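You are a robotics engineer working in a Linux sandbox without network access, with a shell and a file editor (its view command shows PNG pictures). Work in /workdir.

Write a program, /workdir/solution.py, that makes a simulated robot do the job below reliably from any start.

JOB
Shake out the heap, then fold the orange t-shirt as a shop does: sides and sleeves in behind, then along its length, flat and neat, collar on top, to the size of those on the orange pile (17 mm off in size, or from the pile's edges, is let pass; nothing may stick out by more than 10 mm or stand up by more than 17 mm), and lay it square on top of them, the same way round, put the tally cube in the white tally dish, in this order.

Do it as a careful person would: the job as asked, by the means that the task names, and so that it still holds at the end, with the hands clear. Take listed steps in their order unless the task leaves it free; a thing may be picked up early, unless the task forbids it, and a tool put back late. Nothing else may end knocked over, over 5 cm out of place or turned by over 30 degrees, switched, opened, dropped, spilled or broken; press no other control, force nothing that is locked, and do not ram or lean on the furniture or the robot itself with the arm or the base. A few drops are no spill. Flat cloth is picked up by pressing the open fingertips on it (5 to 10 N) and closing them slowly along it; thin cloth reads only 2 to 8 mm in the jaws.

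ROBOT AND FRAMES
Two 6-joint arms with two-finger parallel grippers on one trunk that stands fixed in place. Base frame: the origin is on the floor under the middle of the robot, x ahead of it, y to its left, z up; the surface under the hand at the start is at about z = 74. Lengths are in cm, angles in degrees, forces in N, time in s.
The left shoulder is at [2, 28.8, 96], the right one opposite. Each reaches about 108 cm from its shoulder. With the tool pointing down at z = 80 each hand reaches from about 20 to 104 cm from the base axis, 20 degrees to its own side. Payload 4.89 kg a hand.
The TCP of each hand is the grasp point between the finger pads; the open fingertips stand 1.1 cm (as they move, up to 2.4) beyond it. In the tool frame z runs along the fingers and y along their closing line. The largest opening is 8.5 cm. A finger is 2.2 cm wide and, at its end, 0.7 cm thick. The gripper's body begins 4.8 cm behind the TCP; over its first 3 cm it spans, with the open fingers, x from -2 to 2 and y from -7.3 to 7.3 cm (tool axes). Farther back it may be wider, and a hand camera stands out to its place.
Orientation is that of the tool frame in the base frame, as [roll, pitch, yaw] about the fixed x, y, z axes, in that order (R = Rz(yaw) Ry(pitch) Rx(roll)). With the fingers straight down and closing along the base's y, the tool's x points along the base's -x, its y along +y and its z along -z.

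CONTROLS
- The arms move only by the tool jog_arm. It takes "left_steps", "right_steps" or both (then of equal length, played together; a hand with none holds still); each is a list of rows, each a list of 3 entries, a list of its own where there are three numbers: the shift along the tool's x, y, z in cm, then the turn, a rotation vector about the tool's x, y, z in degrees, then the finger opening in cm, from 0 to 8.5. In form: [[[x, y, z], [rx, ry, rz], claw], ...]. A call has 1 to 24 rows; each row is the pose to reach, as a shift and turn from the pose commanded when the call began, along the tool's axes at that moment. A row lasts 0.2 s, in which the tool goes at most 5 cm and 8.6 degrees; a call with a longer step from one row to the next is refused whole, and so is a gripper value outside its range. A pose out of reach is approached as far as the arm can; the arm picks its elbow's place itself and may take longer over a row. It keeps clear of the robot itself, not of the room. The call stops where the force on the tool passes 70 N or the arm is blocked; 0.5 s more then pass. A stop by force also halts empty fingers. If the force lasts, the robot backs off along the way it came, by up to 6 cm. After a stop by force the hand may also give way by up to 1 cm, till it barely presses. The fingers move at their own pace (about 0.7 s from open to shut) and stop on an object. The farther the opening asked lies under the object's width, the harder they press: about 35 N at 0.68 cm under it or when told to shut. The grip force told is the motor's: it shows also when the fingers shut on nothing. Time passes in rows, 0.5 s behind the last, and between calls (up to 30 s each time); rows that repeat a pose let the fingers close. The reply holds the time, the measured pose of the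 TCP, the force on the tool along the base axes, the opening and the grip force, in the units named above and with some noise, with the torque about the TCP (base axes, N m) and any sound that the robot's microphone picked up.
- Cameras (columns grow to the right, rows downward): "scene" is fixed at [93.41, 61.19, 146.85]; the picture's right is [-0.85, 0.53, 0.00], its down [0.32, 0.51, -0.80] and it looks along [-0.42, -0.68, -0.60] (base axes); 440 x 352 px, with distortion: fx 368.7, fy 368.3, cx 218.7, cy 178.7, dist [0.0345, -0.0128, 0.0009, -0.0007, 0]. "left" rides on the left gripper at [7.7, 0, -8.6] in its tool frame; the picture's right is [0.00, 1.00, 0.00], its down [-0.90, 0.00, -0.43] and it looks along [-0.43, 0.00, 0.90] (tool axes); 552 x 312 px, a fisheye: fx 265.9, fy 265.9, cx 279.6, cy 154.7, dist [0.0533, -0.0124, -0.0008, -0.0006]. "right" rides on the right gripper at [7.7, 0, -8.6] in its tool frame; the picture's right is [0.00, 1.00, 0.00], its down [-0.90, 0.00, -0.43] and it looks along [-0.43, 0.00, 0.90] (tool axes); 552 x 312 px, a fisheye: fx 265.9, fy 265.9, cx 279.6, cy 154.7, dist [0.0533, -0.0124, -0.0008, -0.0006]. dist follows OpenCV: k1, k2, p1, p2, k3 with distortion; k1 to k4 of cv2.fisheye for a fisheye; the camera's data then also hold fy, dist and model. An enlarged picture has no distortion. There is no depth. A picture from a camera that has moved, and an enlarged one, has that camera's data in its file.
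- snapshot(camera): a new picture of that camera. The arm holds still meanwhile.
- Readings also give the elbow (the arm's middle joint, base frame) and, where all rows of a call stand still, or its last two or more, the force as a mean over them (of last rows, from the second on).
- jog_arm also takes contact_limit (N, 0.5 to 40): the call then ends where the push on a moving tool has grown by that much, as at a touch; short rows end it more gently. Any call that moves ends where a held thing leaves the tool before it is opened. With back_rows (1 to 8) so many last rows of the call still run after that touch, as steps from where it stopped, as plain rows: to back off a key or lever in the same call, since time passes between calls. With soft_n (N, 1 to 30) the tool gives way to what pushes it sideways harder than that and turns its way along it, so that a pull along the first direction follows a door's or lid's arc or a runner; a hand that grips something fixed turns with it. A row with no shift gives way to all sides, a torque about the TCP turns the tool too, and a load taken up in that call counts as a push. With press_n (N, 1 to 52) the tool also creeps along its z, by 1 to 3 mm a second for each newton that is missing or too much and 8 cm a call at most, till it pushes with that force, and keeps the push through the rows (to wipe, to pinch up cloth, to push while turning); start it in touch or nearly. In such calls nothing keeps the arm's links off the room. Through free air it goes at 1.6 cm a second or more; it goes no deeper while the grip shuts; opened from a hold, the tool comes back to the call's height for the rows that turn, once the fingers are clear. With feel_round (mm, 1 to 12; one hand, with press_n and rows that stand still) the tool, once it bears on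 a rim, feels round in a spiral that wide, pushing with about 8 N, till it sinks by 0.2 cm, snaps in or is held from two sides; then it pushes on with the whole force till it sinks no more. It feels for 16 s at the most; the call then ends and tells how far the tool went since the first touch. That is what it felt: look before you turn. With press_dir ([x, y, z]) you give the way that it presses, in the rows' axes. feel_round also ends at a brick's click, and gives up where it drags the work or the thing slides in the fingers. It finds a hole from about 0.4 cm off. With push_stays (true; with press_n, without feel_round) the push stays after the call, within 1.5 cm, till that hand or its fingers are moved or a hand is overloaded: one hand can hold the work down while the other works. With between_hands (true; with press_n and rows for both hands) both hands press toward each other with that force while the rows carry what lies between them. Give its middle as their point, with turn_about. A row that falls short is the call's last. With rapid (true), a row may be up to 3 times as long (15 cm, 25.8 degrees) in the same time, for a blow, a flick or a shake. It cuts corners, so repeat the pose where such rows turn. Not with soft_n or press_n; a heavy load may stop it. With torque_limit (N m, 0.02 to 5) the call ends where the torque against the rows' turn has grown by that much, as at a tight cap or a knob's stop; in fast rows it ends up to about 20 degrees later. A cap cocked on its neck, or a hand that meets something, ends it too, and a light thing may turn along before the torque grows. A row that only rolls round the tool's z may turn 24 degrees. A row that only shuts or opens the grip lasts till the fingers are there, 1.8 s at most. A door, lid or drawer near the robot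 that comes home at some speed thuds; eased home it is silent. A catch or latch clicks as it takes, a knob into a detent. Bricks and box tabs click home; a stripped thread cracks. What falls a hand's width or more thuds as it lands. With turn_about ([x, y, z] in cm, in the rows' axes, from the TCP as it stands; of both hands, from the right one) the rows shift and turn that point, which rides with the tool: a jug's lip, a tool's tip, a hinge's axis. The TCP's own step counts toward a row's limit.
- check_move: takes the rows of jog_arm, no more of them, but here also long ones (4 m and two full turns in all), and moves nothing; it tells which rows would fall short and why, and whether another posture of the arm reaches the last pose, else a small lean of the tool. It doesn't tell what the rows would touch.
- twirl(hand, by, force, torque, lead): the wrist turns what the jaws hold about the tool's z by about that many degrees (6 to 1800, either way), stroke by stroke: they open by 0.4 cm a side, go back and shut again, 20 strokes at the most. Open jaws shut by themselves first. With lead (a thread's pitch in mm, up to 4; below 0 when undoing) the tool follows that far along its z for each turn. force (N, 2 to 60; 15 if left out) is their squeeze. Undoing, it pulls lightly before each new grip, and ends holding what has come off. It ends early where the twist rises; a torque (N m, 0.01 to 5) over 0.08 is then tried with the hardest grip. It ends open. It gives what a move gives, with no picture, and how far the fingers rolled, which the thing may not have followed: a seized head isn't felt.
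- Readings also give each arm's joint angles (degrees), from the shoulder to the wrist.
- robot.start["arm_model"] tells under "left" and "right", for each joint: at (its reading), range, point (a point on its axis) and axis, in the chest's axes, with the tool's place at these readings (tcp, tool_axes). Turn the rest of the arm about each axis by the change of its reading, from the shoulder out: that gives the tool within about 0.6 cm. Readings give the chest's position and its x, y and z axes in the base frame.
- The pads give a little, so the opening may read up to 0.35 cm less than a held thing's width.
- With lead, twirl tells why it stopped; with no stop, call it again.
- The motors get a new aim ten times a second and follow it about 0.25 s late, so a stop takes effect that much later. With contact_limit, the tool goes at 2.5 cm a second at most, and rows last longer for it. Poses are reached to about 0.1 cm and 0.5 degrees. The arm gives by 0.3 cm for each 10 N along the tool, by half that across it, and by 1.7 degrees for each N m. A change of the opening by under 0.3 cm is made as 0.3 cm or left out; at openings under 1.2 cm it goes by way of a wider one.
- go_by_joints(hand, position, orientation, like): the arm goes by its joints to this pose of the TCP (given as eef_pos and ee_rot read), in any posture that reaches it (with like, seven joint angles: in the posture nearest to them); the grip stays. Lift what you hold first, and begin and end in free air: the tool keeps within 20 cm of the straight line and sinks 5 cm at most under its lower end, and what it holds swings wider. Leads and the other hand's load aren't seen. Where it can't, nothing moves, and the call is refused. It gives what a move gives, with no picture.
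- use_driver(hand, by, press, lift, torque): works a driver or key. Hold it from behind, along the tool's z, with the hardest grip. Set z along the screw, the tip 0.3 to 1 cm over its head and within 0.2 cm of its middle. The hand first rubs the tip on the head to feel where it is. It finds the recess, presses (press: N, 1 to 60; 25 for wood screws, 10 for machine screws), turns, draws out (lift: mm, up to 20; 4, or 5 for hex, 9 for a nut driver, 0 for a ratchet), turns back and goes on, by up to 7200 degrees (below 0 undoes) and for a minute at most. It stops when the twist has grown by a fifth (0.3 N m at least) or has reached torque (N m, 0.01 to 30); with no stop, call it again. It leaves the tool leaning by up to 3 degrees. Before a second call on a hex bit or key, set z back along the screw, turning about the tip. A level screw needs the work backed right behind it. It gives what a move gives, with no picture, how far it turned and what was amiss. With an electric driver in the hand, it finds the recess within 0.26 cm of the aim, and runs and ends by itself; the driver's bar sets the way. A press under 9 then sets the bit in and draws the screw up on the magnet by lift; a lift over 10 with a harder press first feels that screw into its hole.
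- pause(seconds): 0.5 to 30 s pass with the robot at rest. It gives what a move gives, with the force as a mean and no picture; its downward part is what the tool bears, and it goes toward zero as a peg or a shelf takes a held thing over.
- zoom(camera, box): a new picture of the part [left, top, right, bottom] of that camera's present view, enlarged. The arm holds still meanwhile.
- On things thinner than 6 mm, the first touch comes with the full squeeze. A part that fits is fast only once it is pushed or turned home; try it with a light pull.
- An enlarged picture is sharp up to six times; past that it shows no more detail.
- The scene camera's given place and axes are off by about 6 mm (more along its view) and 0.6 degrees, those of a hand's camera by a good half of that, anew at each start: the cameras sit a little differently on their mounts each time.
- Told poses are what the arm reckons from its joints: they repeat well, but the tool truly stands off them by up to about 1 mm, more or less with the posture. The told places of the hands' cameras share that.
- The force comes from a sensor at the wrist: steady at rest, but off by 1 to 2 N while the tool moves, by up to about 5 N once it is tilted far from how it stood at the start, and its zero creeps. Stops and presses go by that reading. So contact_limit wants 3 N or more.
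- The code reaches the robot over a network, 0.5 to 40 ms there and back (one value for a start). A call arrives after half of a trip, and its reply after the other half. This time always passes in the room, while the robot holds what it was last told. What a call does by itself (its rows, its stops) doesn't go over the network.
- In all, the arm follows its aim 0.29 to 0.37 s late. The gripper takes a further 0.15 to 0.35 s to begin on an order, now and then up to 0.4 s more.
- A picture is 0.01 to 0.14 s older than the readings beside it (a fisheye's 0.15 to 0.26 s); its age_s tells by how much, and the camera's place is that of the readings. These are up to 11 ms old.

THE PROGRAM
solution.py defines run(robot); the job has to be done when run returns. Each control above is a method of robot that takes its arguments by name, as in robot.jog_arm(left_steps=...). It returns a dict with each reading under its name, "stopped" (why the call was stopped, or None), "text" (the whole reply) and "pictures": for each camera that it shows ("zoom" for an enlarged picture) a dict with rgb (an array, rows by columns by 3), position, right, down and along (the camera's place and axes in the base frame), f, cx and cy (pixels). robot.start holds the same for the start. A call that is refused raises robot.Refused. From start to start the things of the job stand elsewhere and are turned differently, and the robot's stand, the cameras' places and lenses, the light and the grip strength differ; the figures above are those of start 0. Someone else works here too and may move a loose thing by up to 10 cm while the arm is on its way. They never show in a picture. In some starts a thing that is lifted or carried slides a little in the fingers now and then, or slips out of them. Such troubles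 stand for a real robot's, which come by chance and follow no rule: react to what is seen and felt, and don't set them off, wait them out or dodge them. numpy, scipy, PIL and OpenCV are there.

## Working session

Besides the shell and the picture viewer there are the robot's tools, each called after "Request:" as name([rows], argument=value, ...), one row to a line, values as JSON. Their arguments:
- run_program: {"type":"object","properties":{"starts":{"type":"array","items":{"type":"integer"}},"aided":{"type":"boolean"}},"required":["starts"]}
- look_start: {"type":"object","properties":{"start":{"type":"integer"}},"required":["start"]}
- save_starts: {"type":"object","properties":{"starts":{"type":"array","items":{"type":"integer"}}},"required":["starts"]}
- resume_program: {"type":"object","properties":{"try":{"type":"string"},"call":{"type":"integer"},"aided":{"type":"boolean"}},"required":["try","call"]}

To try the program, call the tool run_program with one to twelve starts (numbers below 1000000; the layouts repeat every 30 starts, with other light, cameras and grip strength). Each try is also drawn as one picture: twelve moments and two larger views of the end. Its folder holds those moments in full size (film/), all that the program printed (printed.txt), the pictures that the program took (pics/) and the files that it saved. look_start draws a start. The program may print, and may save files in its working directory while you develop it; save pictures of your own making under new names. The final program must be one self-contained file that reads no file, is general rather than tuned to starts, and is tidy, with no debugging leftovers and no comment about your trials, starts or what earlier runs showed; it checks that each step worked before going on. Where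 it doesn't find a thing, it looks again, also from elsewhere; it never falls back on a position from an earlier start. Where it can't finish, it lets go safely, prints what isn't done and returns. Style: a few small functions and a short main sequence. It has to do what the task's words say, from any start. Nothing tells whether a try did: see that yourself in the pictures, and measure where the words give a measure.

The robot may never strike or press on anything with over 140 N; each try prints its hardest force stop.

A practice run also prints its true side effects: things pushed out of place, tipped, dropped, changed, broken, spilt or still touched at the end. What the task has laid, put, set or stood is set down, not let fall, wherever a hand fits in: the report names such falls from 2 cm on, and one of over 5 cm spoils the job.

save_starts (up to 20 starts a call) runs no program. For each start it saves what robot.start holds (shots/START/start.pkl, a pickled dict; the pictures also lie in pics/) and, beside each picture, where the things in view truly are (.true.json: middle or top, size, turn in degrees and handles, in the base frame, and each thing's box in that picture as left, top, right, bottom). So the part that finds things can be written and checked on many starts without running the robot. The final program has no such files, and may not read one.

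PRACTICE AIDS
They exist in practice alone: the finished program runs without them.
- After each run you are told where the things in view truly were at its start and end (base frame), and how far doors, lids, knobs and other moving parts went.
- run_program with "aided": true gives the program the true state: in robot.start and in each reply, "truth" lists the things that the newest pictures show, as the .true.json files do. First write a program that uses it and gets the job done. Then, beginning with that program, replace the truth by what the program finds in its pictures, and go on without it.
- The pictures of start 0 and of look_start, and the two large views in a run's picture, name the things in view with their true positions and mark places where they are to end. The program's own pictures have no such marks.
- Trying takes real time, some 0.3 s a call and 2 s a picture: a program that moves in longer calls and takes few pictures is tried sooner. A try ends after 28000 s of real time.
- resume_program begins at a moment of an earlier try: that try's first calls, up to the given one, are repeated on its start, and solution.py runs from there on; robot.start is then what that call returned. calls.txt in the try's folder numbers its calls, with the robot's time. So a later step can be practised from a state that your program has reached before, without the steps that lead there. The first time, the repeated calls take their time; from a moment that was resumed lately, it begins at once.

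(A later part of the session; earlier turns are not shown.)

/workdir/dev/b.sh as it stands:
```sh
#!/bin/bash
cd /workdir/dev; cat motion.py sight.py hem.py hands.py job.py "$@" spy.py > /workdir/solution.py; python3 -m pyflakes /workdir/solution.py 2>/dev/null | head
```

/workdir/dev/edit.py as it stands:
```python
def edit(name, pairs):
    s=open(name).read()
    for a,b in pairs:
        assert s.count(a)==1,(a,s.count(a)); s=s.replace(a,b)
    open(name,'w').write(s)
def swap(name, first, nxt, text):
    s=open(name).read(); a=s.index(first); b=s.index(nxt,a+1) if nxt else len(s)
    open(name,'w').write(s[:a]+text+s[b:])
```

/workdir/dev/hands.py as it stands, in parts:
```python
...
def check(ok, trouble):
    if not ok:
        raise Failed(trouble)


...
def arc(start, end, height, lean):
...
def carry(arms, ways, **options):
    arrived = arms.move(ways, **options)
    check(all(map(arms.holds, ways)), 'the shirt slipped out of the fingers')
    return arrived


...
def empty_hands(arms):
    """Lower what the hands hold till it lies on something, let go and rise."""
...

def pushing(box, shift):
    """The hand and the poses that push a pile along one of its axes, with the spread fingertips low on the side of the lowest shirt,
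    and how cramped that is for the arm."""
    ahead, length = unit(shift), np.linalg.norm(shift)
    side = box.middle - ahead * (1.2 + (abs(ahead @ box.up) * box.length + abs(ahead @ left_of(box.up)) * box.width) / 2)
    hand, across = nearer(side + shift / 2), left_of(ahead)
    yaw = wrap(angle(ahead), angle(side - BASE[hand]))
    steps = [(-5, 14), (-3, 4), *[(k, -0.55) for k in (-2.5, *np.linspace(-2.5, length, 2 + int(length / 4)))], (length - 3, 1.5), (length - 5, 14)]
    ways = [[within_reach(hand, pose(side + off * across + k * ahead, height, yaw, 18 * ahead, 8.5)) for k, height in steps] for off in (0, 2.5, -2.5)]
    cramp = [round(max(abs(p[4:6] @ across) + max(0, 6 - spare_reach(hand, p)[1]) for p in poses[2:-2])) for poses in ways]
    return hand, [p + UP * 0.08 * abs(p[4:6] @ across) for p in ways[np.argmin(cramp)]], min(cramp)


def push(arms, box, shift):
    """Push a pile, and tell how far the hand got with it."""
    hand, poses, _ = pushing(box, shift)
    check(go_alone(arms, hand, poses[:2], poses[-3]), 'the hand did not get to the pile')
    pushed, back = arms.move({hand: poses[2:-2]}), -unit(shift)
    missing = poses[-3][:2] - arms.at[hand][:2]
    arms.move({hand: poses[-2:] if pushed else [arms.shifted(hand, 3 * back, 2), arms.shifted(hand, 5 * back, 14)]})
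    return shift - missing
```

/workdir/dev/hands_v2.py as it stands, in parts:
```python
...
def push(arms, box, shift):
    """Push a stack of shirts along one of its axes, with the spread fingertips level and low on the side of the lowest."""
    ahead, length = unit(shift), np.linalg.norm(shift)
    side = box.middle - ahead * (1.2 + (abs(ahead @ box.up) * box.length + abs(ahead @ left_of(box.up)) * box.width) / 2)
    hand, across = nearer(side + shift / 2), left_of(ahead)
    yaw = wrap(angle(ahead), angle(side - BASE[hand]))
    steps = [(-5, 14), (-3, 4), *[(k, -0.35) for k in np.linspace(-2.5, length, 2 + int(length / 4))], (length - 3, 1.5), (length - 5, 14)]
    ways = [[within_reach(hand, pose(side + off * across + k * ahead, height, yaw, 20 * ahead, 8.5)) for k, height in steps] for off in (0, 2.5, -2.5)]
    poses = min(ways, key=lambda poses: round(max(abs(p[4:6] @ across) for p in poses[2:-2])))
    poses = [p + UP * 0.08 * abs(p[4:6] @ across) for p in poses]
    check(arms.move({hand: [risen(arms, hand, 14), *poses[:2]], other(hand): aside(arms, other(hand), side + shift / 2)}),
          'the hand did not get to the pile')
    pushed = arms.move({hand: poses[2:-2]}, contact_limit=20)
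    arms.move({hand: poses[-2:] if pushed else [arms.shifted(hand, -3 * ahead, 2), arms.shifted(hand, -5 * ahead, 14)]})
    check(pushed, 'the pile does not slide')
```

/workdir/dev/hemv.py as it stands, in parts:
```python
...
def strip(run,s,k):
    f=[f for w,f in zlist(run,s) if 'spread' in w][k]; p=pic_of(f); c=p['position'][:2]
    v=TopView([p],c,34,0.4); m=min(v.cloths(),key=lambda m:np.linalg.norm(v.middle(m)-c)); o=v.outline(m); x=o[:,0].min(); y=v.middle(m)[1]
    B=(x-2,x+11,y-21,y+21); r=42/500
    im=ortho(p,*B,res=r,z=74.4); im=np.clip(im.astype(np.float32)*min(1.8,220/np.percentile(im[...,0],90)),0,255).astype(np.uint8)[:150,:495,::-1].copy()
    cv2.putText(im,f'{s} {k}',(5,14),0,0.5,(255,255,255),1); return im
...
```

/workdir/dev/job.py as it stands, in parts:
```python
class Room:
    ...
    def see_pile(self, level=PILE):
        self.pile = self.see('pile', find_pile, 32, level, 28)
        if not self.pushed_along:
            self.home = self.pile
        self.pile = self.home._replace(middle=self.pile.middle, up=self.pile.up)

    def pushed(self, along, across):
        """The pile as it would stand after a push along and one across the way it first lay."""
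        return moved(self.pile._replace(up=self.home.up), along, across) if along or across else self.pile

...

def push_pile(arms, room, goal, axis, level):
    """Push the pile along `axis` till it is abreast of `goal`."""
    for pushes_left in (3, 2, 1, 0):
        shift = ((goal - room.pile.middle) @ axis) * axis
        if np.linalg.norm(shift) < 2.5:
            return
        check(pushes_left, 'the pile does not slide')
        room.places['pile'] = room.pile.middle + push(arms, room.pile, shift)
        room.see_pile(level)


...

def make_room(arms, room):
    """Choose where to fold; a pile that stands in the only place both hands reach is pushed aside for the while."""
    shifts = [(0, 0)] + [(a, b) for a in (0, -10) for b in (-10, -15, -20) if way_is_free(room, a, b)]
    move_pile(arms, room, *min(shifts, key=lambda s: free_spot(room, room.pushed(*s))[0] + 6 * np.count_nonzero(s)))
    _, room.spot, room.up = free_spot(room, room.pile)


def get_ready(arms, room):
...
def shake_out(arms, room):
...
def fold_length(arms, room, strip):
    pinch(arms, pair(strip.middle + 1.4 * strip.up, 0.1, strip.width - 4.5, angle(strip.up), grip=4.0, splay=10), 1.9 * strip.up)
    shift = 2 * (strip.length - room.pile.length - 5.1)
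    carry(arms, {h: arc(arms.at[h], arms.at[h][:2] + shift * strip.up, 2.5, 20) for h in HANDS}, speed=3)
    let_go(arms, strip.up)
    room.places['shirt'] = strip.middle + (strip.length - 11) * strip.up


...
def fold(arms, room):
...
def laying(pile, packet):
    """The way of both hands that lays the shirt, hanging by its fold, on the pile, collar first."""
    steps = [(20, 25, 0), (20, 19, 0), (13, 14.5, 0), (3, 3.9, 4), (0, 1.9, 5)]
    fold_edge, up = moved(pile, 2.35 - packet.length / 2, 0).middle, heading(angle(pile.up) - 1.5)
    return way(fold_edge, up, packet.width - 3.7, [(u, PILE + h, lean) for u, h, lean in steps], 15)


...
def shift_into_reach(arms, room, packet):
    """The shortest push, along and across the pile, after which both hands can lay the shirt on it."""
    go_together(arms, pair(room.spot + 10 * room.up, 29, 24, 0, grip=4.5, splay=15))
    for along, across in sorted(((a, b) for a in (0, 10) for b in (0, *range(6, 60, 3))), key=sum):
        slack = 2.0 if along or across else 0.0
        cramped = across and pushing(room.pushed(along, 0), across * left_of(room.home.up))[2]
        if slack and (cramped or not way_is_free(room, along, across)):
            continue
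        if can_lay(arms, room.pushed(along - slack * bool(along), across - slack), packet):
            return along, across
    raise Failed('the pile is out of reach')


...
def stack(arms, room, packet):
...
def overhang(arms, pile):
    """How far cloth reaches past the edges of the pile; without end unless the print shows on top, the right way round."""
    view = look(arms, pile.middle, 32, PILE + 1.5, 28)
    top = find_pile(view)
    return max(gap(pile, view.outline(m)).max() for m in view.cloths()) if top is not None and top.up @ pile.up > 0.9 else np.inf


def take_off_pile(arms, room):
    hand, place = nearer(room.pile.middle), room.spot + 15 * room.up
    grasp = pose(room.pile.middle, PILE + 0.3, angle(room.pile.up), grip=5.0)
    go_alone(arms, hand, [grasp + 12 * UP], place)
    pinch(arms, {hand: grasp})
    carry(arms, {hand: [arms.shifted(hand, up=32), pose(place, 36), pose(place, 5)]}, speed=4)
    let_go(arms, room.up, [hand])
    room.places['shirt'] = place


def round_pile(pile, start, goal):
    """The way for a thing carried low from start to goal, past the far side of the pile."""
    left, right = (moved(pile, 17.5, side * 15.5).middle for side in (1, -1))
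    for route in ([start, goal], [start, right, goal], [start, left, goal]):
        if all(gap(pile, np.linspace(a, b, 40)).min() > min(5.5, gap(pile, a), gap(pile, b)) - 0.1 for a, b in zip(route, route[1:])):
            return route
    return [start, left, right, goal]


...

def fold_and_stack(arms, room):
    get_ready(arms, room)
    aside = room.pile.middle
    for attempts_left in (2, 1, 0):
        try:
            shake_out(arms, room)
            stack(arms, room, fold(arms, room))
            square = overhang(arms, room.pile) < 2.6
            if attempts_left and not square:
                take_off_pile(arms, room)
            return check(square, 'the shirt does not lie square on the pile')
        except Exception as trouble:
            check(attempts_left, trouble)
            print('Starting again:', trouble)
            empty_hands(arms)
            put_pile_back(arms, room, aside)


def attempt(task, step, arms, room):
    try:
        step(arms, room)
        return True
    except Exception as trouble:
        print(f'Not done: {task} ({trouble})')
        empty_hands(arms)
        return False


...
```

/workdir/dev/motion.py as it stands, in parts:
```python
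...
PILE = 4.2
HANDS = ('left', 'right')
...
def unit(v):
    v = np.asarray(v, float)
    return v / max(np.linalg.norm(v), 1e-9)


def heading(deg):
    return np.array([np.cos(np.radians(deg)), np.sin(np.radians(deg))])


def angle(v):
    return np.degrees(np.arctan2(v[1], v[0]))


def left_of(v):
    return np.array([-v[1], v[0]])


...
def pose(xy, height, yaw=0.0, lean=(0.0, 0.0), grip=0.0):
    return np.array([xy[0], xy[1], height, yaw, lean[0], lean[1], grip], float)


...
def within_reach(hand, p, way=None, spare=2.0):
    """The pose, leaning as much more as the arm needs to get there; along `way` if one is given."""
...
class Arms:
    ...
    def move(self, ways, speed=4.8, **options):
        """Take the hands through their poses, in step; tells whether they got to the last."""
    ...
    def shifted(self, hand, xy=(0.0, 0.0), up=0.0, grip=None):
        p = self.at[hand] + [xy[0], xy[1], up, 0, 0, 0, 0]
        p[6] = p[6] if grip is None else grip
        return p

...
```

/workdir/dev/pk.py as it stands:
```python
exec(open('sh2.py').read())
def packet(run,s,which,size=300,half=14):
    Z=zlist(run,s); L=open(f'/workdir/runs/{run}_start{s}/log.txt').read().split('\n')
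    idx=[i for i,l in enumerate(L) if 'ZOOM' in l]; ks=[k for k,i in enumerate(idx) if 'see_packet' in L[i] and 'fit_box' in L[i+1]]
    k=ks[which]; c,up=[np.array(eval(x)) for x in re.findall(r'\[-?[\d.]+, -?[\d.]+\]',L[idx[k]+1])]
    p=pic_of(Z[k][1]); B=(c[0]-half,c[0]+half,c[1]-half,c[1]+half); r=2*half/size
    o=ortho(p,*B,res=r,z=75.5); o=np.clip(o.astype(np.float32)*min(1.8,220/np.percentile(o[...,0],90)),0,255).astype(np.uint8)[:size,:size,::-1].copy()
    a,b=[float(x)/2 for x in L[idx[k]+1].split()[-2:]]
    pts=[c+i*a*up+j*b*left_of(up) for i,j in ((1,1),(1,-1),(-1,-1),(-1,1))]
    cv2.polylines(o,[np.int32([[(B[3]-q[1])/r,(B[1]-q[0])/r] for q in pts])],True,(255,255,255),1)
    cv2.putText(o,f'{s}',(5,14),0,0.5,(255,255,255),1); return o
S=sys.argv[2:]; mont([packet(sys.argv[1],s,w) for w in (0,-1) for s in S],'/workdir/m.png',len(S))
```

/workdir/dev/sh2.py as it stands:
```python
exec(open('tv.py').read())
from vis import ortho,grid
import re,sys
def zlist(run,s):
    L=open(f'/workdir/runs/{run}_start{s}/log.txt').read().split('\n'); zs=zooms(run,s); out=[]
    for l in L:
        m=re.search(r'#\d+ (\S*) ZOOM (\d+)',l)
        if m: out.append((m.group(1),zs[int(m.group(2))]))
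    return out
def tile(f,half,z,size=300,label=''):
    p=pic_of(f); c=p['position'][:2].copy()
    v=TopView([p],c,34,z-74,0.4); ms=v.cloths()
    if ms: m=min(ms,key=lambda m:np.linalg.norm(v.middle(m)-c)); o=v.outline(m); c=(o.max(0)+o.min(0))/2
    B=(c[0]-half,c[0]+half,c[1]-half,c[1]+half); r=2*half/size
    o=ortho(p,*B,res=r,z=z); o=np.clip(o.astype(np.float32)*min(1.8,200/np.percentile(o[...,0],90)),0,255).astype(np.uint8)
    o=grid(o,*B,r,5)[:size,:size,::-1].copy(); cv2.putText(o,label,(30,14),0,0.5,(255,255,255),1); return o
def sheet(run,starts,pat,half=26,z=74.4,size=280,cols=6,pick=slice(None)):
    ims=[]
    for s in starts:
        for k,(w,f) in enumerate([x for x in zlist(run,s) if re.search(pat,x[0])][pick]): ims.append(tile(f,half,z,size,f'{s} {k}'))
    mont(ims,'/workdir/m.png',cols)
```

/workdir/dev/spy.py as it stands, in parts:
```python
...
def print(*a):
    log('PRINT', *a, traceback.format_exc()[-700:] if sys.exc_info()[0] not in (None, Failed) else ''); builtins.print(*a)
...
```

Request:
run_program(starts=[1236,1237,1238,1235,1230,1243,1273,1256,1258,1250,1247,1259], aided=true)

```text
start 1236: the program ran to its end; ended at 363 s after 166 calls; force stops 0; side effects: none; picture: runs/032_start1236/film.png
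truly, at the start (base frame, cm): orange t-shirt middle [44.2, 8.8, 77.2], its own corners (two of the hem, then the upper outer ends) [[52.1, 9.0, 74.1], [44.8, 8.4, 74.1], [39.6, 18.8, 74.1], [49.4, 0.9, 74.1]], the middle of its top edge [35.9, 11.3, 74.5], 20% lying open; tally cube middle [34.6, 43.8, 75.2], turned 89.0 degrees; white tally dish top [59.1, -50.0, 74.3], turned -1.0 degrees; folded orange t-shirt middle [41.3, -29.3, 77.1], turned -70.0 degrees; folded orange t-shirt middle [42.2, -28.3, 75.0], turned -73.0 degrees; white tally dish middle [59.1, -50.0, 75.7], turned -1.0 degrees
truly, at the end (base frame, cm): orange t-shirt middle [55.7, 11.1, 74.4], its own corners (two of the hem, then the upper outer ends) [[68.1, -13.1, 75.0], [38.9, -7.9, 74.2], [36.6, 24.4, 74.8], [57.0, 17.4, 75.4]], the middle of its top edge [61.3, 30.0, 74.2], 79% lying open; tally cube middle [34.6, 43.8, 75.2], turned 89.0 degrees; white tally dish top [59.1, -50.0, 74.3], turned -1.0 degrees; folded orange t-shirt middle [39.9, -28.8, 77.1], turned -72.0 degrees; folded orange t-shirt middle [40.8, -28.2, 75.0], turned -73.0 degrees; white tally dish middle [59.1, -50.0, 75.7], turned -1.0 degrees
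Starting again: the shirt does not lie square on the pile
Starting again: the hem does not lie open
Not done: folding the shirt and laying it on the pile (the hem does not lie open)
Not done: putting the cube in the dish

start 1237: the program ran to its end; ended at 340 s after 153 calls; force stops 0; side effects: none; picture: runs/032_start1237/film.png
truly, at the start (base frame, cm): orange t-shirt middle [54.4, 17.3, 77.2], its own corners (two of the hem, then the upper outer ends) [[61.9, 14.8, 74.1], [54.9, 16.7, 74.1], [53.5, 28.4, 74.1], [56.6, 8.2, 74.1]], the middle of its top edge [47.5, 22.6, 74.5], 21% lying open; tally cube middle [40.0, 50.3, 75.2], turned 101.0 degrees; white tally dish top [66.4, -46.1, 74.3], turned 8.0 degrees; folded orange t-shirt middle [46.6, -26.0, 77.1], turned -98.0 degrees; folded orange t-shirt middle [47.6, -26.3, 75.0], turned -100.0 degrees
truly, at the end (base frame, cm): orange t-shirt middle [62.9, 18.2, 75.1], its own corners (two of the hem, then the upper outer ends) [[54.6, 30.4, 75.4], [45.7, 23.6, 74.4], [53.2, 1.3, 74.7], [58.4, 21.4, 74.9]], the middle of its top edge [69.7, 3.6, 74.2], 52% lying open; tally cube middle [40.0, 50.3, 75.2], turned 101.0 degrees; white tally dish top [66.4, -46.1, 74.3], turned 8.0 degrees; folded orange t-shirt middle [46.6, -25.9, 77.1], turned -98.0 degrees; folded orange t-shirt middle [47.6, -26.3, 75.0], turned -100.0 degrees; white tally dish middle [66.4, -46.1, 75.7], turned 8.0 degrees
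Starting again: the shirt does not lie square on the pile
Starting again: the fingers did not catch the cloth
Not done: folding the shirt and laying it on the pile (the hem does not lie open)
Not done: putting the cube in the dish

start 1238: the program ran to its end; ended at 396 s after 180 calls; force stops 0; side effects: none; picture: runs/032_start1238/film.png
truly, at the start (base frame, cm): orange t-shirt middle [67.3, 43.8, 77.2], its own corners (two of the hem, then the upper outer ends) [[75.1, 45.5, 74.1], [68.1, 43.6, 74.1], [61.0, 52.9, 74.1], [73.9, 37.1, 74.1]], the middle of its top edge [58.7, 44.8, 74.5], 21% lying open; tally cube middle [53.9, 70.8, 75.2], turned 94.0 degrees; white tally dish top [80.0, -14.7, 74.3], turned -29.0 degrees; folded orange t-shirt middle [56.6, 1.0, 77.1], turned -97.0 degrees; folded orange t-shirt middle [57.6, 0.6, 75.0], turned -99.0 degrees
truly, at the end (base frame, cm): orange t-shirt middle [69.5, 20.2, 74.8], its own corners (two of the hem, then the upper outer ends) [[75.1, -3.0, 74.2], [54.2, 10.6, 74.2], [54.1, 37.6, 74.1], [67.2, 20.8, 75.8]], the middle of its top edge [79.7, 36.0, 74.6], 59% lying open; tally cube middle [53.9, 70.8, 75.2], turned 94.0 degrees; white tally dish top [80.0, -14.7, 74.3], turned -29.0 degrees
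Starting again: the shirt does not lie square on the pile
Starting again: the hem does not lie open
Not done: folding the shirt and laying it on the pile (the hem does not lie open)
Not done: pushing the pile back to its place (could not find the pile)
Not done: putting the cube in the dish

start 1235: the program ran to its end; ended at 257 s after 126 calls; force stops 0; side effects: none; picture: runs/032_start1235/film.png
truly, at the start (base frame, cm): orange t-shirt middle [47.2, 6.9, 77.2], its own corners (two of the hem, then the upper outer ends) [[54.8, 9.0, 74.1], [47.9, 6.7, 74.1], [40.3, 15.6, 74.1], [54.1, 0.5, 74.1]], the middle of its top edge [38.6, 7.4, 74.5], 21% lying open; tally cube middle [44.9, 40.8, 75.2], turned 119.0 degrees; white tally dish top [71.8, -47.6, 74.3], turned -18.0 degrees; folded orange t-shirt middle [45.5, -32.0, 77.1], turned -79.0 degrees; folded orange t-shirt middle [46.6, -30.8, 75.0], turned -82.0 degrees
truly, at the end (base frame, cm): orange t-shirt middle [49.2, -35.7, 79.2], its own corners (two of the hem, then the upper outer ends) [[57.2, -36.1, 78.3], [54.1, -37.8, 79.7], [51.4, -40.6, 78.5], [57.0, -23.0, 74.1]], the middle of its top edge [57.8, -44.9, 75.8], 29% lying open; tally cube middle [44.9, 40.8, 75.2], turned 119.0 degrees; white tally dish top [71.8, -47.6, 74.3], turned -18.0 degrees
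Starting again: the shirt slipped out of the fingers
Starting again: could not find the shirt
Not done: folding the shirt and laying it on the pile (could not find the shirt)
Not done: putting the cube in the dish

start 1230: the program ran to its end; ended at 287 s after 139 calls; force stops 0; side effects: none; picture: runs/032_start1230/film.png
truly, at the start (base frame, cm): orange t-shirt middle [58.0, -6.3, 77.2], its own corners (two of the hem, then the upper outer ends) [[65.9, -5.5, 74.1], [58.7, -6.7, 74.1], [52.6, 3.3, 74.1], [63.9, -13.7, 74.1]], the middle of its top edge [49.6, -4.5, 74.5], 21% lying open; tally cube middle [59.5, 24.7, 75.2], turned 75.0 degrees; white tally dish top [77.8, -71.4, 74.3], turned -6.0 degrees; folded orange t-shirt middle [64.3, -48.4, 77.1], turned -110.0 degrees; folded orange t-shirt middle [65.3, -48.1, 75.0], turned -112.0 degrees; white tally dish middle [77.8, -71.4, 75.7], turned -6.0 degrees
truly, at the end (base frame, cm): orange t-shirt middle [65.2, -52.0, 78.9], its own corners (two of the hem, then the upper outer ends) [[68.7, -52.6, 78.3], [67.5, -55.8, 79.2], [64.6, -56.7, 79.3], [81.0, -47.7, 74.1]], the middle of its top edge [68.4, -61.5, 74.2], 30% lying open; tally cube middle [59.5, 24.7, 75.2], turned 75.0 degrees; white tally dish top [77.8, -71.4, 74.3], turned -6.0 degrees
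Starting again: the shirt slipped out of the fingers
Starting again: could not find the shirt
Not done: folding the shirt and laying it on the pile (could not find the shirt)
Not done: putting the cube in the dish

start 1243: the program ran to its end; ended at 385 s after 175 calls; force stops 0; side effects: none; picture: runs/032_start1243/film.png
truly, at the start (base frame, cm): orange t-shirt middle [70.1, 59.1, 77.2], its own corners (two of the hem, then the upper outer ends) [[77.9, 57.6, 74.1], [70.6, 58.6, 74.1], [67.6, 69.9, 74.1], [73.6, 50.3, 74.1]], the middle of its top edge [62.5, 63.3, 74.5], 21% lying open; tally cube middle [64.1, 88.3, 75.2], turned 99.0 degrees; white tally dish top [84.1, -9.0, 74.3], turned 17.0 degrees; folded orange t-shirt middle [71.6, 12.3, 77.1], turned -90.0 degrees; folded orange t-shirt middle [72.6, 12.6, 75.0], turned -93.0 degrees
truly, at the end (base frame, cm): orange t-shirt middle [68.6, 12.1, 79.5], its own corners (two of the hem, then the upper outer ends) [[78.1, 16.0, 78.6], [76.6, 6.2, 78.6], [71.4, 4.8, 80.0], [69.5, 15.3, 79.2]], the middle of its top edge [80.6, 13.4, 78.3], 28% lying open; tally cube middle [83.9, -8.9, 75.9], turned 102.0 degrees; white tally dish top [84.1, -9.0, 74.3], turned 17.0 degrees; white tally dish middle [84.1, -9.0, 75.7], turned 17.0 degrees; folded orange t-shirt middle [70.1, 12.1, 77.1], turned -89.0 degrees; folded orange t-shirt middle [71.0, 12.2, 75.0], turned -91.0 degrees

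start 1273: the program ran to its end; ended at 433 s after 193 calls; force stops 0; side effects: none; picture: runs/032_start1273/film.png
truly, at the start (base frame, cm): orange t-shirt middle [70.1, 59.1, 77.2], its own corners (two of the hem, then the upper outer ends) [[77.9, 57.6, 74.1], [70.7, 58.5, 74.1], [67.7, 69.8, 74.1], [73.6, 50.3, 74.1]], the middle of its top edge [62.5, 63.2, 74.5], 21% lying open; tally cube middle [64.1, 88.2, 75.2], turned 99.0 degrees; white tally dish top [84.1, -9.0, 74.3], turned 17.0 degrees; folded orange t-shirt middle [71.6, 12.3, 77.1], turned -90.0 degrees; folded orange t-shirt middle [72.6, 12.6, 75.0], turned -93.0 degrees; white tally dish middle [84.1, -9.0, 75.7], turned 17.0 degrees
truly, at the end (base frame, cm): orange t-shirt middle [69.8, 11.5, 79.4], its own corners (two of the hem, then the upper outer ends) [[78.8, 14.4, 78.9], [78.0, 5.7, 78.6], [72.1, 5.0, 79.9], [73.9, 15.5, 79.2]], the middle of its top edge [81.7, 10.9, 78.3], 29% lying open; tally cube middle [84.3, -8.7, 75.9], turned 101.0 degrees; white tally dish top [84.1, -9.0, 74.3], turned 17.0 degrees; white tally dish middle [84.1, -9.0, 75.7], turned 17.0 degrees; folded orange t-shirt middle [71.2, 11.2, 77.1], turned -85.0 degrees; folded orange t-shirt middle [71.7, 11.7, 75.0], turned -91.0 degrees

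start 1256: the program ran to its end; ended at 338 s after 181 calls; force stops 0; side effects: none; picture: runs/032_start1256/film.png
truly, at the start (base frame, cm): orange t-shirt middle [40.2, -28.3, 77.2], its own corners (two of the hem, then the upper outer ends) [[47.3, -24.7, 74.1], [41.0, -28.3, 74.1], [31.8, -21.1, 74.1], [48.3, -33.2, 74.1]], the middle of its top edge [31.6, -29.5, 74.5], 20% lying open; tally cube middle [33.9, 0.2, 75.2], turned 61.0 degrees; white tally dish top [63.7, -93.3, 74.3], turned -14.0 degrees; folded orange t-shirt middle [34.5, -77.4, 77.1], turned -86.0 degrees; folded orange t-shirt middle [35.7, -76.7, 75.0], turned -88.0 degrees
truly, at the end (base frame, cm): orange t-shirt middle [32.3, -77.5, 79.5], its own corners (two of the hem, then the upper outer ends) [[41.4, -73.0, 79.0], [37.2, -81.5, 79.2], [36.5, -84.8, 78.3], [33.1, -74.6, 79.7]], the middle of its top edge [44.5, -76.2, 78.3], 29% lying open; tally cube middle [63.7, -93.4, 75.9], turned 64.0 degrees; white tally dish top [63.7, -93.3, 74.3], turned -14.0 degrees; white tally dish middle [63.7, -93.3, 75.7], turned -14.0 degrees

start 1258: the program ran to its end; ended at 293 s after 135 calls; force stops 0; side effects: none; picture: runs/032_start1258/film.png
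truly, at the start (base frame, cm): orange t-shirt middle [51.9, 22.2, 77.2], its own corners (two of the hem, then the upper outer ends) [[59.7, 23.6, 74.1], [52.6, 21.9, 74.1], [45.8, 31.5, 74.1], [58.3, 15.2, 74.1]], the middle of its top edge [43.3, 23.5, 74.5], 21% lying open; tally cube middle [42.1, 50.3, 75.2], turned 66.0 degrees; white tally dish top [66.4, -47.6, 74.3], turned -3.0 degrees; folded orange t-shirt middle [44.8, -26.0, 77.1], turned -90.0 degrees; folded orange t-shirt middle [45.8, -25.7, 75.0], turned -93.0 degrees; white tally dish middle [66.4, -47.6, 75.7], turned -3.0 degrees
truly, at the end (base frame, cm): orange t-shirt middle [43.0, -25.8, 79.5], its own corners (two of the hem, then the upper outer ends) [[51.5, -21.9, 78.7], [51.0, -30.9, 78.7], [43.5, -31.2, 80.0], [44.1, -23.4, 78.8]], the middle of its top edge [55.0, -25.4, 78.3], 28% lying open; tally cube middle [66.3, -47.5, 75.9], turned 63.0 degrees; white tally dish top [66.4, -47.6, 74.3], turned -3.0 degrees; white tally dish middle [66.4, -47.6, 75.7], turned -3.0 degrees; folded orange t-shirt middle [44.8, -26.0, 77.1], turned -90.0 degrees; folded orange t-shirt middle [45.8, -25.7, 75.0], turned -93.0 degrees

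start 1250: the program ran to its end; ended at 344 s after 157 calls; force stops 0; side effects: none; picture: runs/032_start1250/film.png
truly, at the start (base frame, cm): orange t-shirt middle [83.4, 9.4, 77.2], its own corners (two of the hem, then the upper outer ends) [[91.3, 8.5, 74.1], [84.0, 8.9, 74.1], [80.2, 19.9, 74.1], [87.6, 0.9, 74.1]], the middle of its top edge [75.6, 13.0, 74.5], 20% lying open; tally cube middle [69.7, 37.2, 75.2], turned 76.0 degrees; white tally dish top [95.2, -49.9, 74.3], turned 12.0 degrees; folded orange t-shirt middle [71.1, -42.0, 77.1], turned -106.0 degrees; folded orange t-shirt middle [72.0, -41.9, 75.0], turned -109.0 degrees
truly, at the end (base frame, cm): orange t-shirt middle [69.3, -40.6, 79.5], its own corners (two of the hem, then the upper outer ends) [[79.6, -40.8, 79.2], [75.5, -47.3, 78.5], [69.3, -43.4, 80.1], [72.5, -37.4, 79.0]], the middle of its top edge [80.2, -44.9, 78.3], 28% lying open; tally cube middle [95.4, -49.9, 75.9], turned 76.0 degrees; white tally dish top [95.2, -49.9, 74.3], turned 12.0 degrees; white tally dish middle [95.2, -49.9, 75.7], turned 12.0 degrees; folded orange t-shirt middle [70.8, -40.9, 77.1], turned -108.0 degrees; folded orange t-shirt middle [71.4, -41.4, 75.0], turned -109.0 degrees

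start 1247: the program ran to its end; ended at 312 s after 137 calls; force stops 0; side effects: none; picture: runs/032_start1247/film.png
truly, at the start (base frame, cm): orange t-shirt middle [54.7, 37.4, 77.2], its own corners (two of the hem, then the upper outer ends) [[61.7, 41.1, 74.1], [55.5, 37.4, 74.1], [46.1, 44.4, 74.1], [62.9, 32.7, 74.1]], the middle of its top edge [46.2, 36.0, 74.5], 20% lying open; tally cube middle [44.6, 62.0, 75.2], turned 68.0 degrees; white tally dish top [72.2, -32.9, 74.3], turned -17.0 degrees; folded orange t-shirt middle [58.0, -11.1, 77.1], turned -110.0 degrees; folded orange t-shirt middle [58.9, -10.8, 75.0], turned -113.0 degrees; white tally dish middle [72.2, -32.9, 75.7], turned -17.0 degrees
truly, at the end (base frame, cm): orange t-shirt middle [56.4, -10.9, 79.5], its own corners (two of the hem, then the upper outer ends) [[64.4, -9.8, 78.9], [61.2, -17.4, 78.7], [58.4, -19.2, 79.6], [59.3, -12.7, 79.7]], the middle of its top edge [68.1, -15.8, 78.3], 30% lying open; tally cube middle [72.0, -33.2, 75.9], turned 69.0 degrees; white tally dish top [72.2, -32.9, 74.3], turned -17.0 degrees; white tally dish middle [72.2, -32.9, 75.7], turned -17.0 degrees; folded orange t-shirt middle [58.0, -11.1, 77.1], turned -110.0 degrees; folded orange t-shirt middle [58.9, -10.8, 75.0], turned -113.0 degrees

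start 1259: the program ran to its end; ended at 305 s after 135 calls; force stops 0; side effects: none; picture: runs/032_start1259/film.png
truly, at the start (base frame, cm): orange t-shirt middle [58.8, 20.2, 77.2], its own corners (two of the hem, then the upper outer ends) [[66.2, 17.3, 74.1], [59.3, 19.6, 74.1], [58.5, 31.2, 74.1], [60.6, 10.9, 74.1]], the middle of its top edge [52.2, 25.7, 74.5], 20% lying open; tally cube middle [48.8, 52.4, 75.2], turned 76.0 degrees; white tally dish top [66.9, -44.2, 74.3], turned 18.0 degrees; folded orange t-shirt middle [51.1, -19.3, 77.1], turned -69.0 degrees; folded orange t-shirt middle [52.0, -18.4, 75.0], turned -72.0 degrees
truly, at the end (base frame, cm): orange t-shirt middle [49.9, -19.9, 79.5], its own corners (two of the hem, then the upper outer ends) [[55.3, -12.9, 78.6], [57.9, -19.9, 78.4], [56.2, -25.1, 79.4], [50.1, -19.1, 79.1]], the middle of its top edge [62.0, -15.7, 78.3], 28% lying open; tally cube middle [66.6, -44.3, 75.9], turned 76.0 degrees; white tally dish top [66.9, -44.2, 74.3], turned 18.0 degrees; white tally dish middle [66.9, -44.2, 75.7], turned 18.0 degrees; folded orange t-shirt middle [51.1, -19.3, 77.1], turned -69.0 degrees; folded orange t-shirt middle [52.0, -18.4, 75.0], turned -72.0 degrees
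```

```bash
cd /workdir/dev; S="1236 1237 1238 1243 1273 1256 1258 1250 1247 1259"; python3 skew.py 032 | tail -16; python3 fin.py 032 1243 1273 1256 1258 1250 1247 1259; sed -i 's/^S=sys.argv\[2:\].*/S=sys.argv[3:]; mont([packet(sys.argv[1],s,int(sys.argv[2]),400) for s in S],"\/workdir\/m.png",4)/' pk.py; python3 pk.py 032 1 $S 1235 1230; grep -h "NOTE" ../runs/032_start12{43,73,56,58,50,47,59}/log.txt | cut -c1-300
```

```text
/032_start1236 [ 0.3  1.1  0.2  0.6  0.3  0.9 -0.1 -0.6  0.3 -0.4  1.6  0.1]
/032_start1237 [ 1.1 -0.4  0.5 -0.1  0.7  0.2 -0.6  0.3  0.5  0.7  0.5 -0.2]
/032_start1238 [ 0.3 -0.1  0.5  0.9  0.6  1.2 -0.6 -1.6 -0.2 -0.2  0.4 -0.3]
/032_start1243 [-0.2  0.6 -0.6  0.4 -0.4  0.8  1.  -1.2  0.4  0.2  0.9 -0.8]
/032_start1247 [ 1.2 -0.4  1.2  0.2  1.2  0.3 -1.  -0.7  0.1  0.   2.  -0.5]
/032_start1250 [ 1.  -0.2  0.8  0.5  0.6  0.6 -1.1 -1.  -0.1  0.1  0.3 -1.1]
/032_start1256 [-0.1 -1.2  0.5  1.2  0.5  1.7  0.  -0.7  0.3 -0.2  1.5 -1.4]
/032_start1258 [ 0.4 -0.3  0.5 -0.7  0.2 -0.3  0.6 -0.4  0.8  0.2  0.9  0.3]
/032_start1259 [ 0.4  0.4  0.2  0.   0.   0.2 -0.5  0.7 -0.8  0.3  0.1 -0.8]
/032_start1273 [ 1.2  0.9  1.   0.6  1.   0.6 -0.9 -1.3 -0.5  0.4 -0.4 -0.6]
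strip nk,hem | before nk,hem | after nk,hem | final nk,hem (mirrored), far, near, far tilt, near tilt
[ 0.6  0.   0.5  0.4  0.5  0.6 -0.3 -0.6  0.1  0.1  0.8 -0.5]
[0.5 0.7 0.5 0.5 0.5 0.5 0.7 0.7 0.4 0.3 0.7 0.5]
[[-0.8  0.1 -0.8 -0.2 -0.8  0.   1.  -0.   0.6 -0.1  0.3  0.2]
 [-0.2 -0.3 -0.3 -0.3 -0.2 -0.1  0.6 -0.   1.  -0.   0.6  0.4]
 [-0.2 -0.3 -0.   0.1  0.1  0.2  0.3 -0.   0.6 -0.5  1.   0.1]]
1243 21.9x17.6 21.5x17.6 near [-10.6   8.9 -11.3  -8.2] far [ 9.7  9.  10.5 -7.8] nk [10.5  1.1] mid [-1.5  0. ] top 81.3
1273 21.9x17.6 21.4x17.4 near [ -9.8   9.5 -10.8  -8.1] far [10.8  7.8 10.2 -9. ] nk [11.  -1.1] mid [-1.1  0. ] top 81.1
1256 22.7x18.8 22.3x18.6 near [-10.6   8.9 -12.   -9.2] far [ 8.9  9.2 10.4 -8.7] nk [10.3 -0. ] mid [-1.9 -0.5] top 81.5
1258 22.3x17.2 21.8x17.0 near [-11.2   8.4 -10.9  -8. ] far [ 9.2  9.6 10.1 -8.1] nk [10.2  0.6] mid [-1.8  0.2] top 81.4
1250 21.6x18.1 21.4x17.9 near [-10.4   8.6 -11.4  -8.4] far [ 9.   9.   9.6 -8.9] nk [10.2 -0.9] mid [-1.5 -0.2] top 81.3
1247 22.2x18.4 22.2x18.1 near [-10.8   9.2 -11.3  -9.1] far [ 9.   8.9 11.  -8.8] nk [11.1 -1. ] mid [-1.6 -0.4] top 81.3
1259 22.4x17.6 21.9x17.2 near [-10.    9.  -10.9  -8.5] far [10.6  7.4 10.7 -8.9] nk [11.5 -0.5] mid [-1.3 -0.1] top 81.6
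[-10.5   8.9 -11.2  -8.5   9.6   8.7  10.4  -8.6  10.7  -0.3  -1.5  -0.1  81.4]
[0.4 0.3 0.4 0.4 0.8 0.7 0.4 0.4 0.5 0.8 0.3 0.2 0.1]
[1097] #75 fold/see_shirt t 166.8 l [82.8, 25.6, 14.1, 0.3, -0.0, 24.9] F[0.1, -0.1, -0.1] w3.0 r [46.0, 26.3, 15.0, 4.4, 36.2, 23.2] F[-2.0, 1.0, 1.3] w4.06  NOTE right hand OOR: row 3 (row 3: the arm would meet the other arm; short by 0.7 cm and 1.0 degrees)
```

View /workdir/m.png

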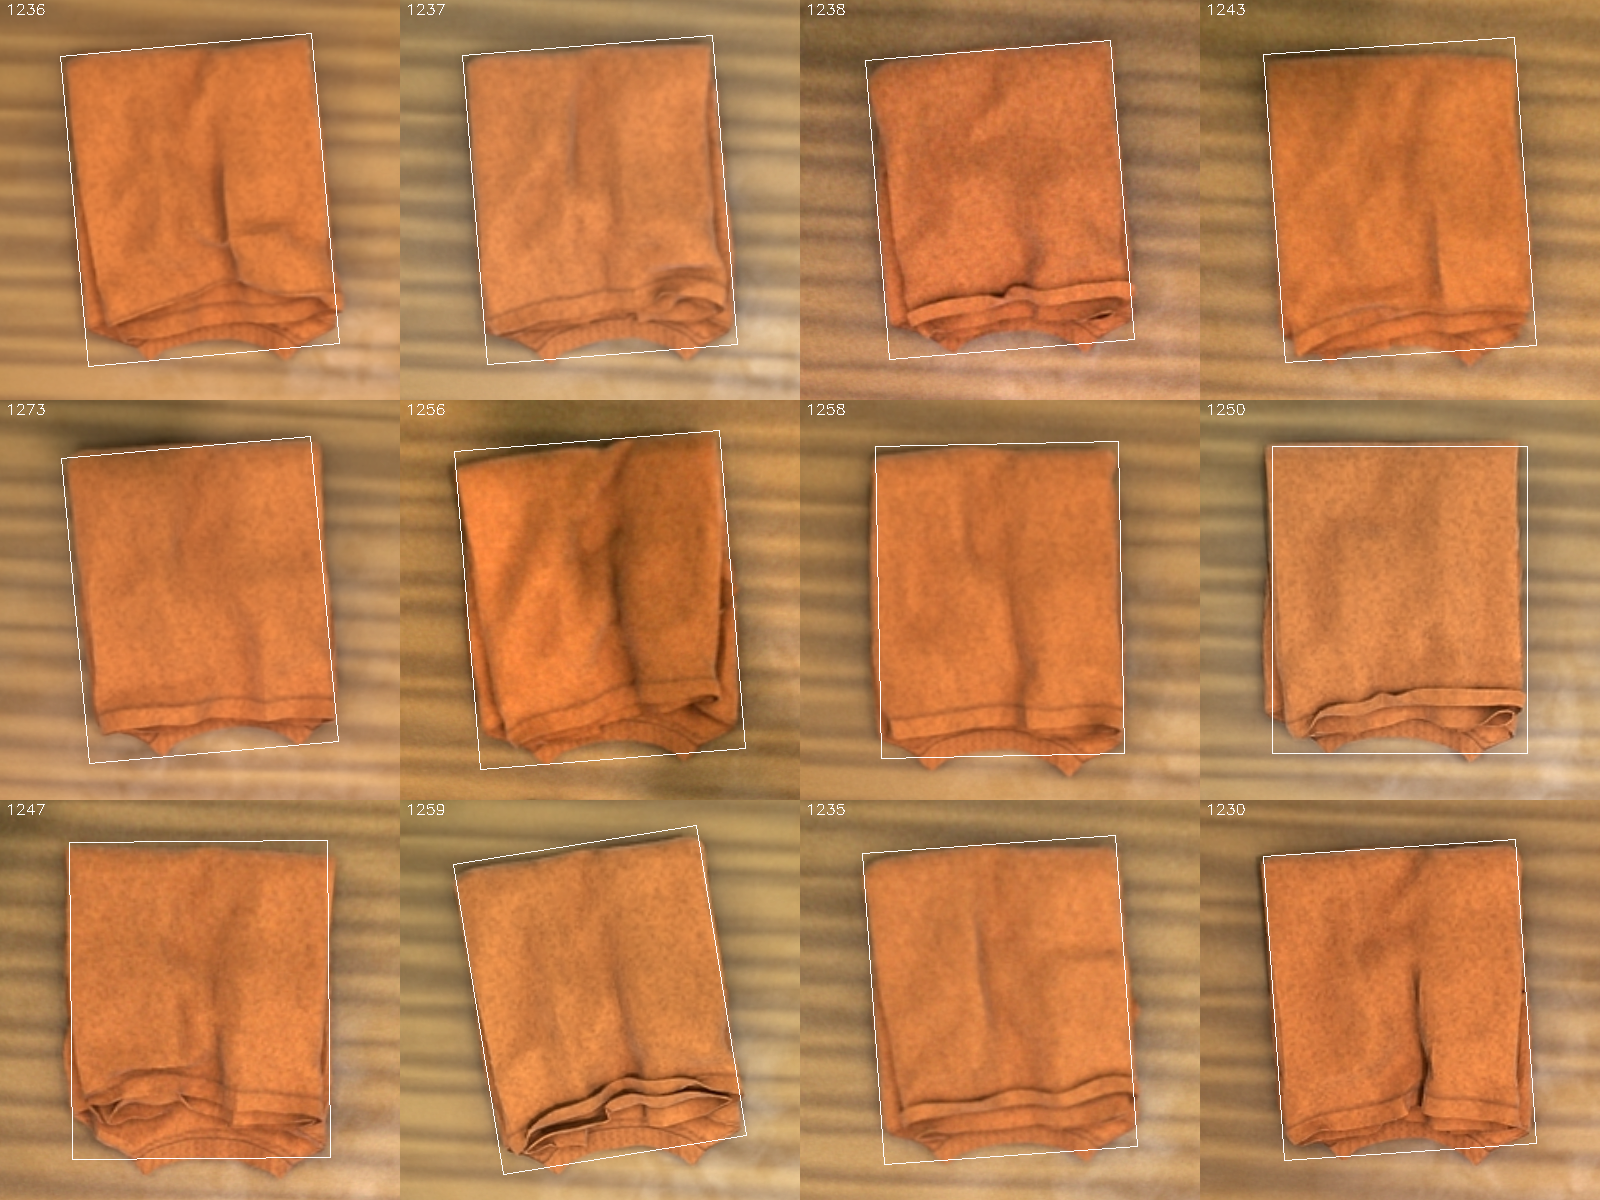

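```bash
cd /workdir/dev; cat > /tmp/e.py <<'E'
from edit import *
swap('job.py', 'def push_pile(', 'def make_room(', '''def push_pile(arms, room, goal, axis, level, within):
    """Push the pile along `axis` till it is abreast of `goal`, steering a little toward it."""
    for _ in range(3):
        along, across = np.array([axis, left_of(axis)]) @ (goal - room.pile.middle)
        if abs(along) < within:
            return
        shift = along * axis + np.clip(across, -abs(along) / 10, abs(along) / 10) * left_of(axis)
        room.places['pile'] = room.pile.middle + push(arms, room.pile, np.sign(along) * axis, shift)
        room.see_pile(level)
    check(abs(axis @ (goal - room.pile.middle)) < 2.5, 'the pile does not slide')


def move_pile(arms, room, along, across):
    for length, axis in ((along, room.home.up), (across, left_of(room.home.up))):
        if length:
            room.pushed_along.append(axis)
            push_pile(arms, room, room.pile.middle + length * axis, axis, PILE, 2.5)


def put_pile_back(arms, room):
    for axis in room.pushed_along[::-1]:
        push_pile(arms, room, room.home.middle, axis, PILE + 1, 1.0)


''')
swap('job.py', 'def take_off_pile(', 'def round_pile(', '')
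swap('job.py', 'def fold_and_stack(', 'def attempt(', '''def shake_and_fold(arms, room):
    for attempts_left in (2, 1, 0):
        try:
            shake_out(arms, room)
            return fold(arms, room)
        except Exception as trouble:
            check(attempts_left, trouble)
            print('Starting again:', trouble)
            empty_hands(arms)


def fold_and_stack(arms, room):
    get_ready(arms, room)
    stack(arms, room, shake_and_fold(arms, room))
    check(overhang(arms, room.pile) < 3.0, 'the shirt does not lie square on the pile')


''')
edit('job.py', [
("pushing(room.pushed(along, 0), across * left_of(room.home.up))[2]", "pushing(room.pushed(along, 0), left_of(room.home.up), across * left_of(room.home.up))[2]"),
("""    shift = 2 * (strip.length - room.pile.length - 5.1)
    carry(arms, {h: arc(arms.at[h], arms.at[h][:2] + shift * strip.up, 2.5, 20) for h in HANDS}, speed=3)
""", """    shift = 2 * (strip.length - room.pile.length - 5.1) * strip.up - 0.35 * left_of(strip.up)
    carry(arms, {h: arc(arms.at[h], arms.at[h][:2] + shift, 2.5, 20) for h in HANDS}, speed=3)
"""),
("heading(angle(pile.up) - 1.5)", "heading(angle(pile.up) - 1.2)"),
])
edit('hands.py', [
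("def pushing(box, shift):", "def pushing(box, ahead, shift):"),
("""    ahead, length = unit(shift), np.linalg.norm(shift)
    side = box.middle - ahead * (1.2 + ""","""    length = np.linalg.norm(shift)
    side = box.middle - ahead * (0.45 + """),
("""    steps = [(-5, 14), (-3, 4), *[(k, -0.55) for k in (-2.5, *np.linspace(-2.5, length, 2 + int(length / 4)))], (length - 3, 1.5), (length - 5, 14)]
    ways = [[within_reach(hand, pose(side + off * across + k * ahead, height,""", """    steps = [(-5.7, 14), (-3.7, 4), *[(k, -0.55) for k in (-3.2, *np.linspace(-3.2, length, 2 + int(length / 4)))], (length - 3, 1.5), (length - 5, 14)]
    ways = [[within_reach(hand, pose(side + off * across + k * unit(shift), height,"""),
("def push(arms, box, shift):", "def push(arms, box, ahead, shift):"),
("pushing(box, shift)\n    check", "pushing(box, ahead, shift)\n    check"),
("""    pushed, back = arms.move({hand: poses[2:-2]}), -unit(shift)
""", """    pushed = arms.move({hand: poses[2:-2]})
"""),
("[arms.shifted(hand, 3 * back, 2), arms.shifted(hand, 5 * back, 14)]", "[arms.shifted(hand, -3 * ahead, 2), arms.shifted(hand, -5 * ahead, 14)]"),
])
E
PYTHONPATH=. python3 /tmp/e.py; ./b.sh; sed -n '/^def pushing/,$p' hands.py; grep -n "take_off\|aside" job.py; cat mock.py | head -60; ls
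```

```text
def pushing(box, ahead, shift):
    """The hand and the poses that push a pile along one of its axes, with the spread fingertips low on the side of the lowest shirt,
    and how cramped that is for the arm."""
    length = np.linalg.norm(shift)
    side = box.middle - ahead * (0.45 + (abs(ahead @ box.up) * box.length + abs(ahead @ left_of(box.up)) * box.width) / 2)
    hand, across = nearer(side + shift / 2), left_of(ahead)
    yaw = wrap(angle(ahead), angle(side - BASE[hand]))
    steps = [(-5.7, 14), (-3.7, 4), *[(k, -0.55) for k in (-3.2, *np.linspace(-3.2, length, 2 + int(length / 4)))], (length - 3, 1.5), (length - 5, 14)]
    ways = [[within_reach(hand, pose(side + off * across + k * unit(shift), height, yaw, 18 * ahead, 8.5)) for k, height in steps] for off in (0, 2.5, -2.5)]
    cramp = [round(max(abs(p[4:6] @ across) + max(0, 6 - spare_reach(hand, p)[1]) for p in poses[2:-2])) for poses in ways]
    return hand, [p + UP * 0.08 * abs(p[4:6] @ across) for p in ways[np.argmin(cramp)]], min(cramp)


def push(arms, box, ahead, shift):
    """Push a pile, and tell how far the hand got with it."""
    hand, poses, _ = pushing(box, ahead, shift)
    check(go_alone(arms, hand, poses[:2], poses[-3]), 'the hand did not get to the pile')
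    pushed = arms.move({hand: poses[2:-2]})
    missing = poses[-3][:2] - arms.at[hand][:2]
    arms.move({hand: poses[-2:] if pushed else [arms.shifted(hand, -3 * ahead, 2), arms.shifted(hand, -5 * ahead, 14)]})
    return shift - missing


125:    """Choose where to fold; a pile that stands in the only place both hands reach is pushed aside for the while."""
import sys, pickle, runpy, numpy as np, json
from scipy.spatial.transform import Rotation as Rot
from vis import pic_of
class Refused(Exception): pass
class Mock:
    Refused = Refused
    def __init__(s, start, pics):
        s.start = pickle.load(open(f'/workdir/shots/{start}/start.pkl', 'rb'))
        s.start['truth'] = json.load(open(f'/workdir/shots/{start}/pics/000_scene.true.json'))['things']
        s.state = dict(s.start); s.pics = list(pics); s.t = 0
    def jog_arm(s, **k):
        n = 0
        for h in ('left', 'right'):
            rows = k.get(h + '_steps')
            if not rows: continue
            assert len(rows) <= 24; n = len(rows)
            p = np.array(s.state[h + '_eef_pos']); R = Rot.from_euler('xyz', s.state[h + '_ee_rot'], degrees=True)
            a, A = np.zeros(3), Rot.identity(); f = 3 if k.get('rapid') else 1
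            for sh, rv, w in rows:
                B = Rot.from_rotvec(rv, degrees=True)
                assert np.linalg.norm(np.array(sh) - a) <= 5 * f, (sh, a)
                d = (A.inv() * B).as_rotvec(degrees=True)
                assert np.linalg.norm(d) <= 8.6 * f, d
                assert 0 <= w <= 8.5
                a, A = np.array(sh), B
            s.state[h + '_eef_pos'] = (p + R.apply(a)).tolist(); s.state[h + '_ee_rot'] = (R * A).as_euler('xyz', degrees=True).tolist(); s.state[h + '_width'] = max(w, 0.3)
        s.t += 0.2 * n + 0.5; s.state['t'] = round(s.t, 1); s.state['text'] = ''
        return dict(s.state)
    def check_move(s, **k): return dict(text='every row is in reach')
    def snapshot(s, camera): return dict(s.start)
    def zoom(s, camera, box):
        return dict(pictures=dict(zoom=pic_of(s.pics.pop(0) if len(s.pics) > 1 else s.pics[0])))
acts.py
alltab.py
aug.py
b.sh
base.py
cal.py
cal2.py
cols.pkl
cols.py
core.py
devhooks.py
e1.py
e2.py
e3.py
e4.py
e5.py
e6.py
e7.py
edit.py
ev.py
ev2.py
exp.py
exp0.py
expo.pkl
expo.py
fin.py
hands.py
hands_v1.py
hands_v2.py
hands_v3.py
hands_v4.py
hem.py
hemv.py
job.py
job_v1.py
job_v2.py
job_v3.py
job_v4.py
lay.py
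lf.py
log.txt
lt.py
lt2.py
mk.sh
mkvar.py
mock.py
mont.py
motion.py
motion_v3.py
motion_v4.py
pk.py
plan_test.py
probe.py
pt2.py
rel.py
sh2.py
sheet.py
sight.py
sight_v3.py
sight_v4.py
skew.py
spy.py
stereo.py
survey_test.py
sv.py
t.py
tables.pkl
top.py
tv.py
var.py
vis.py
wood.py
wood2.py
```

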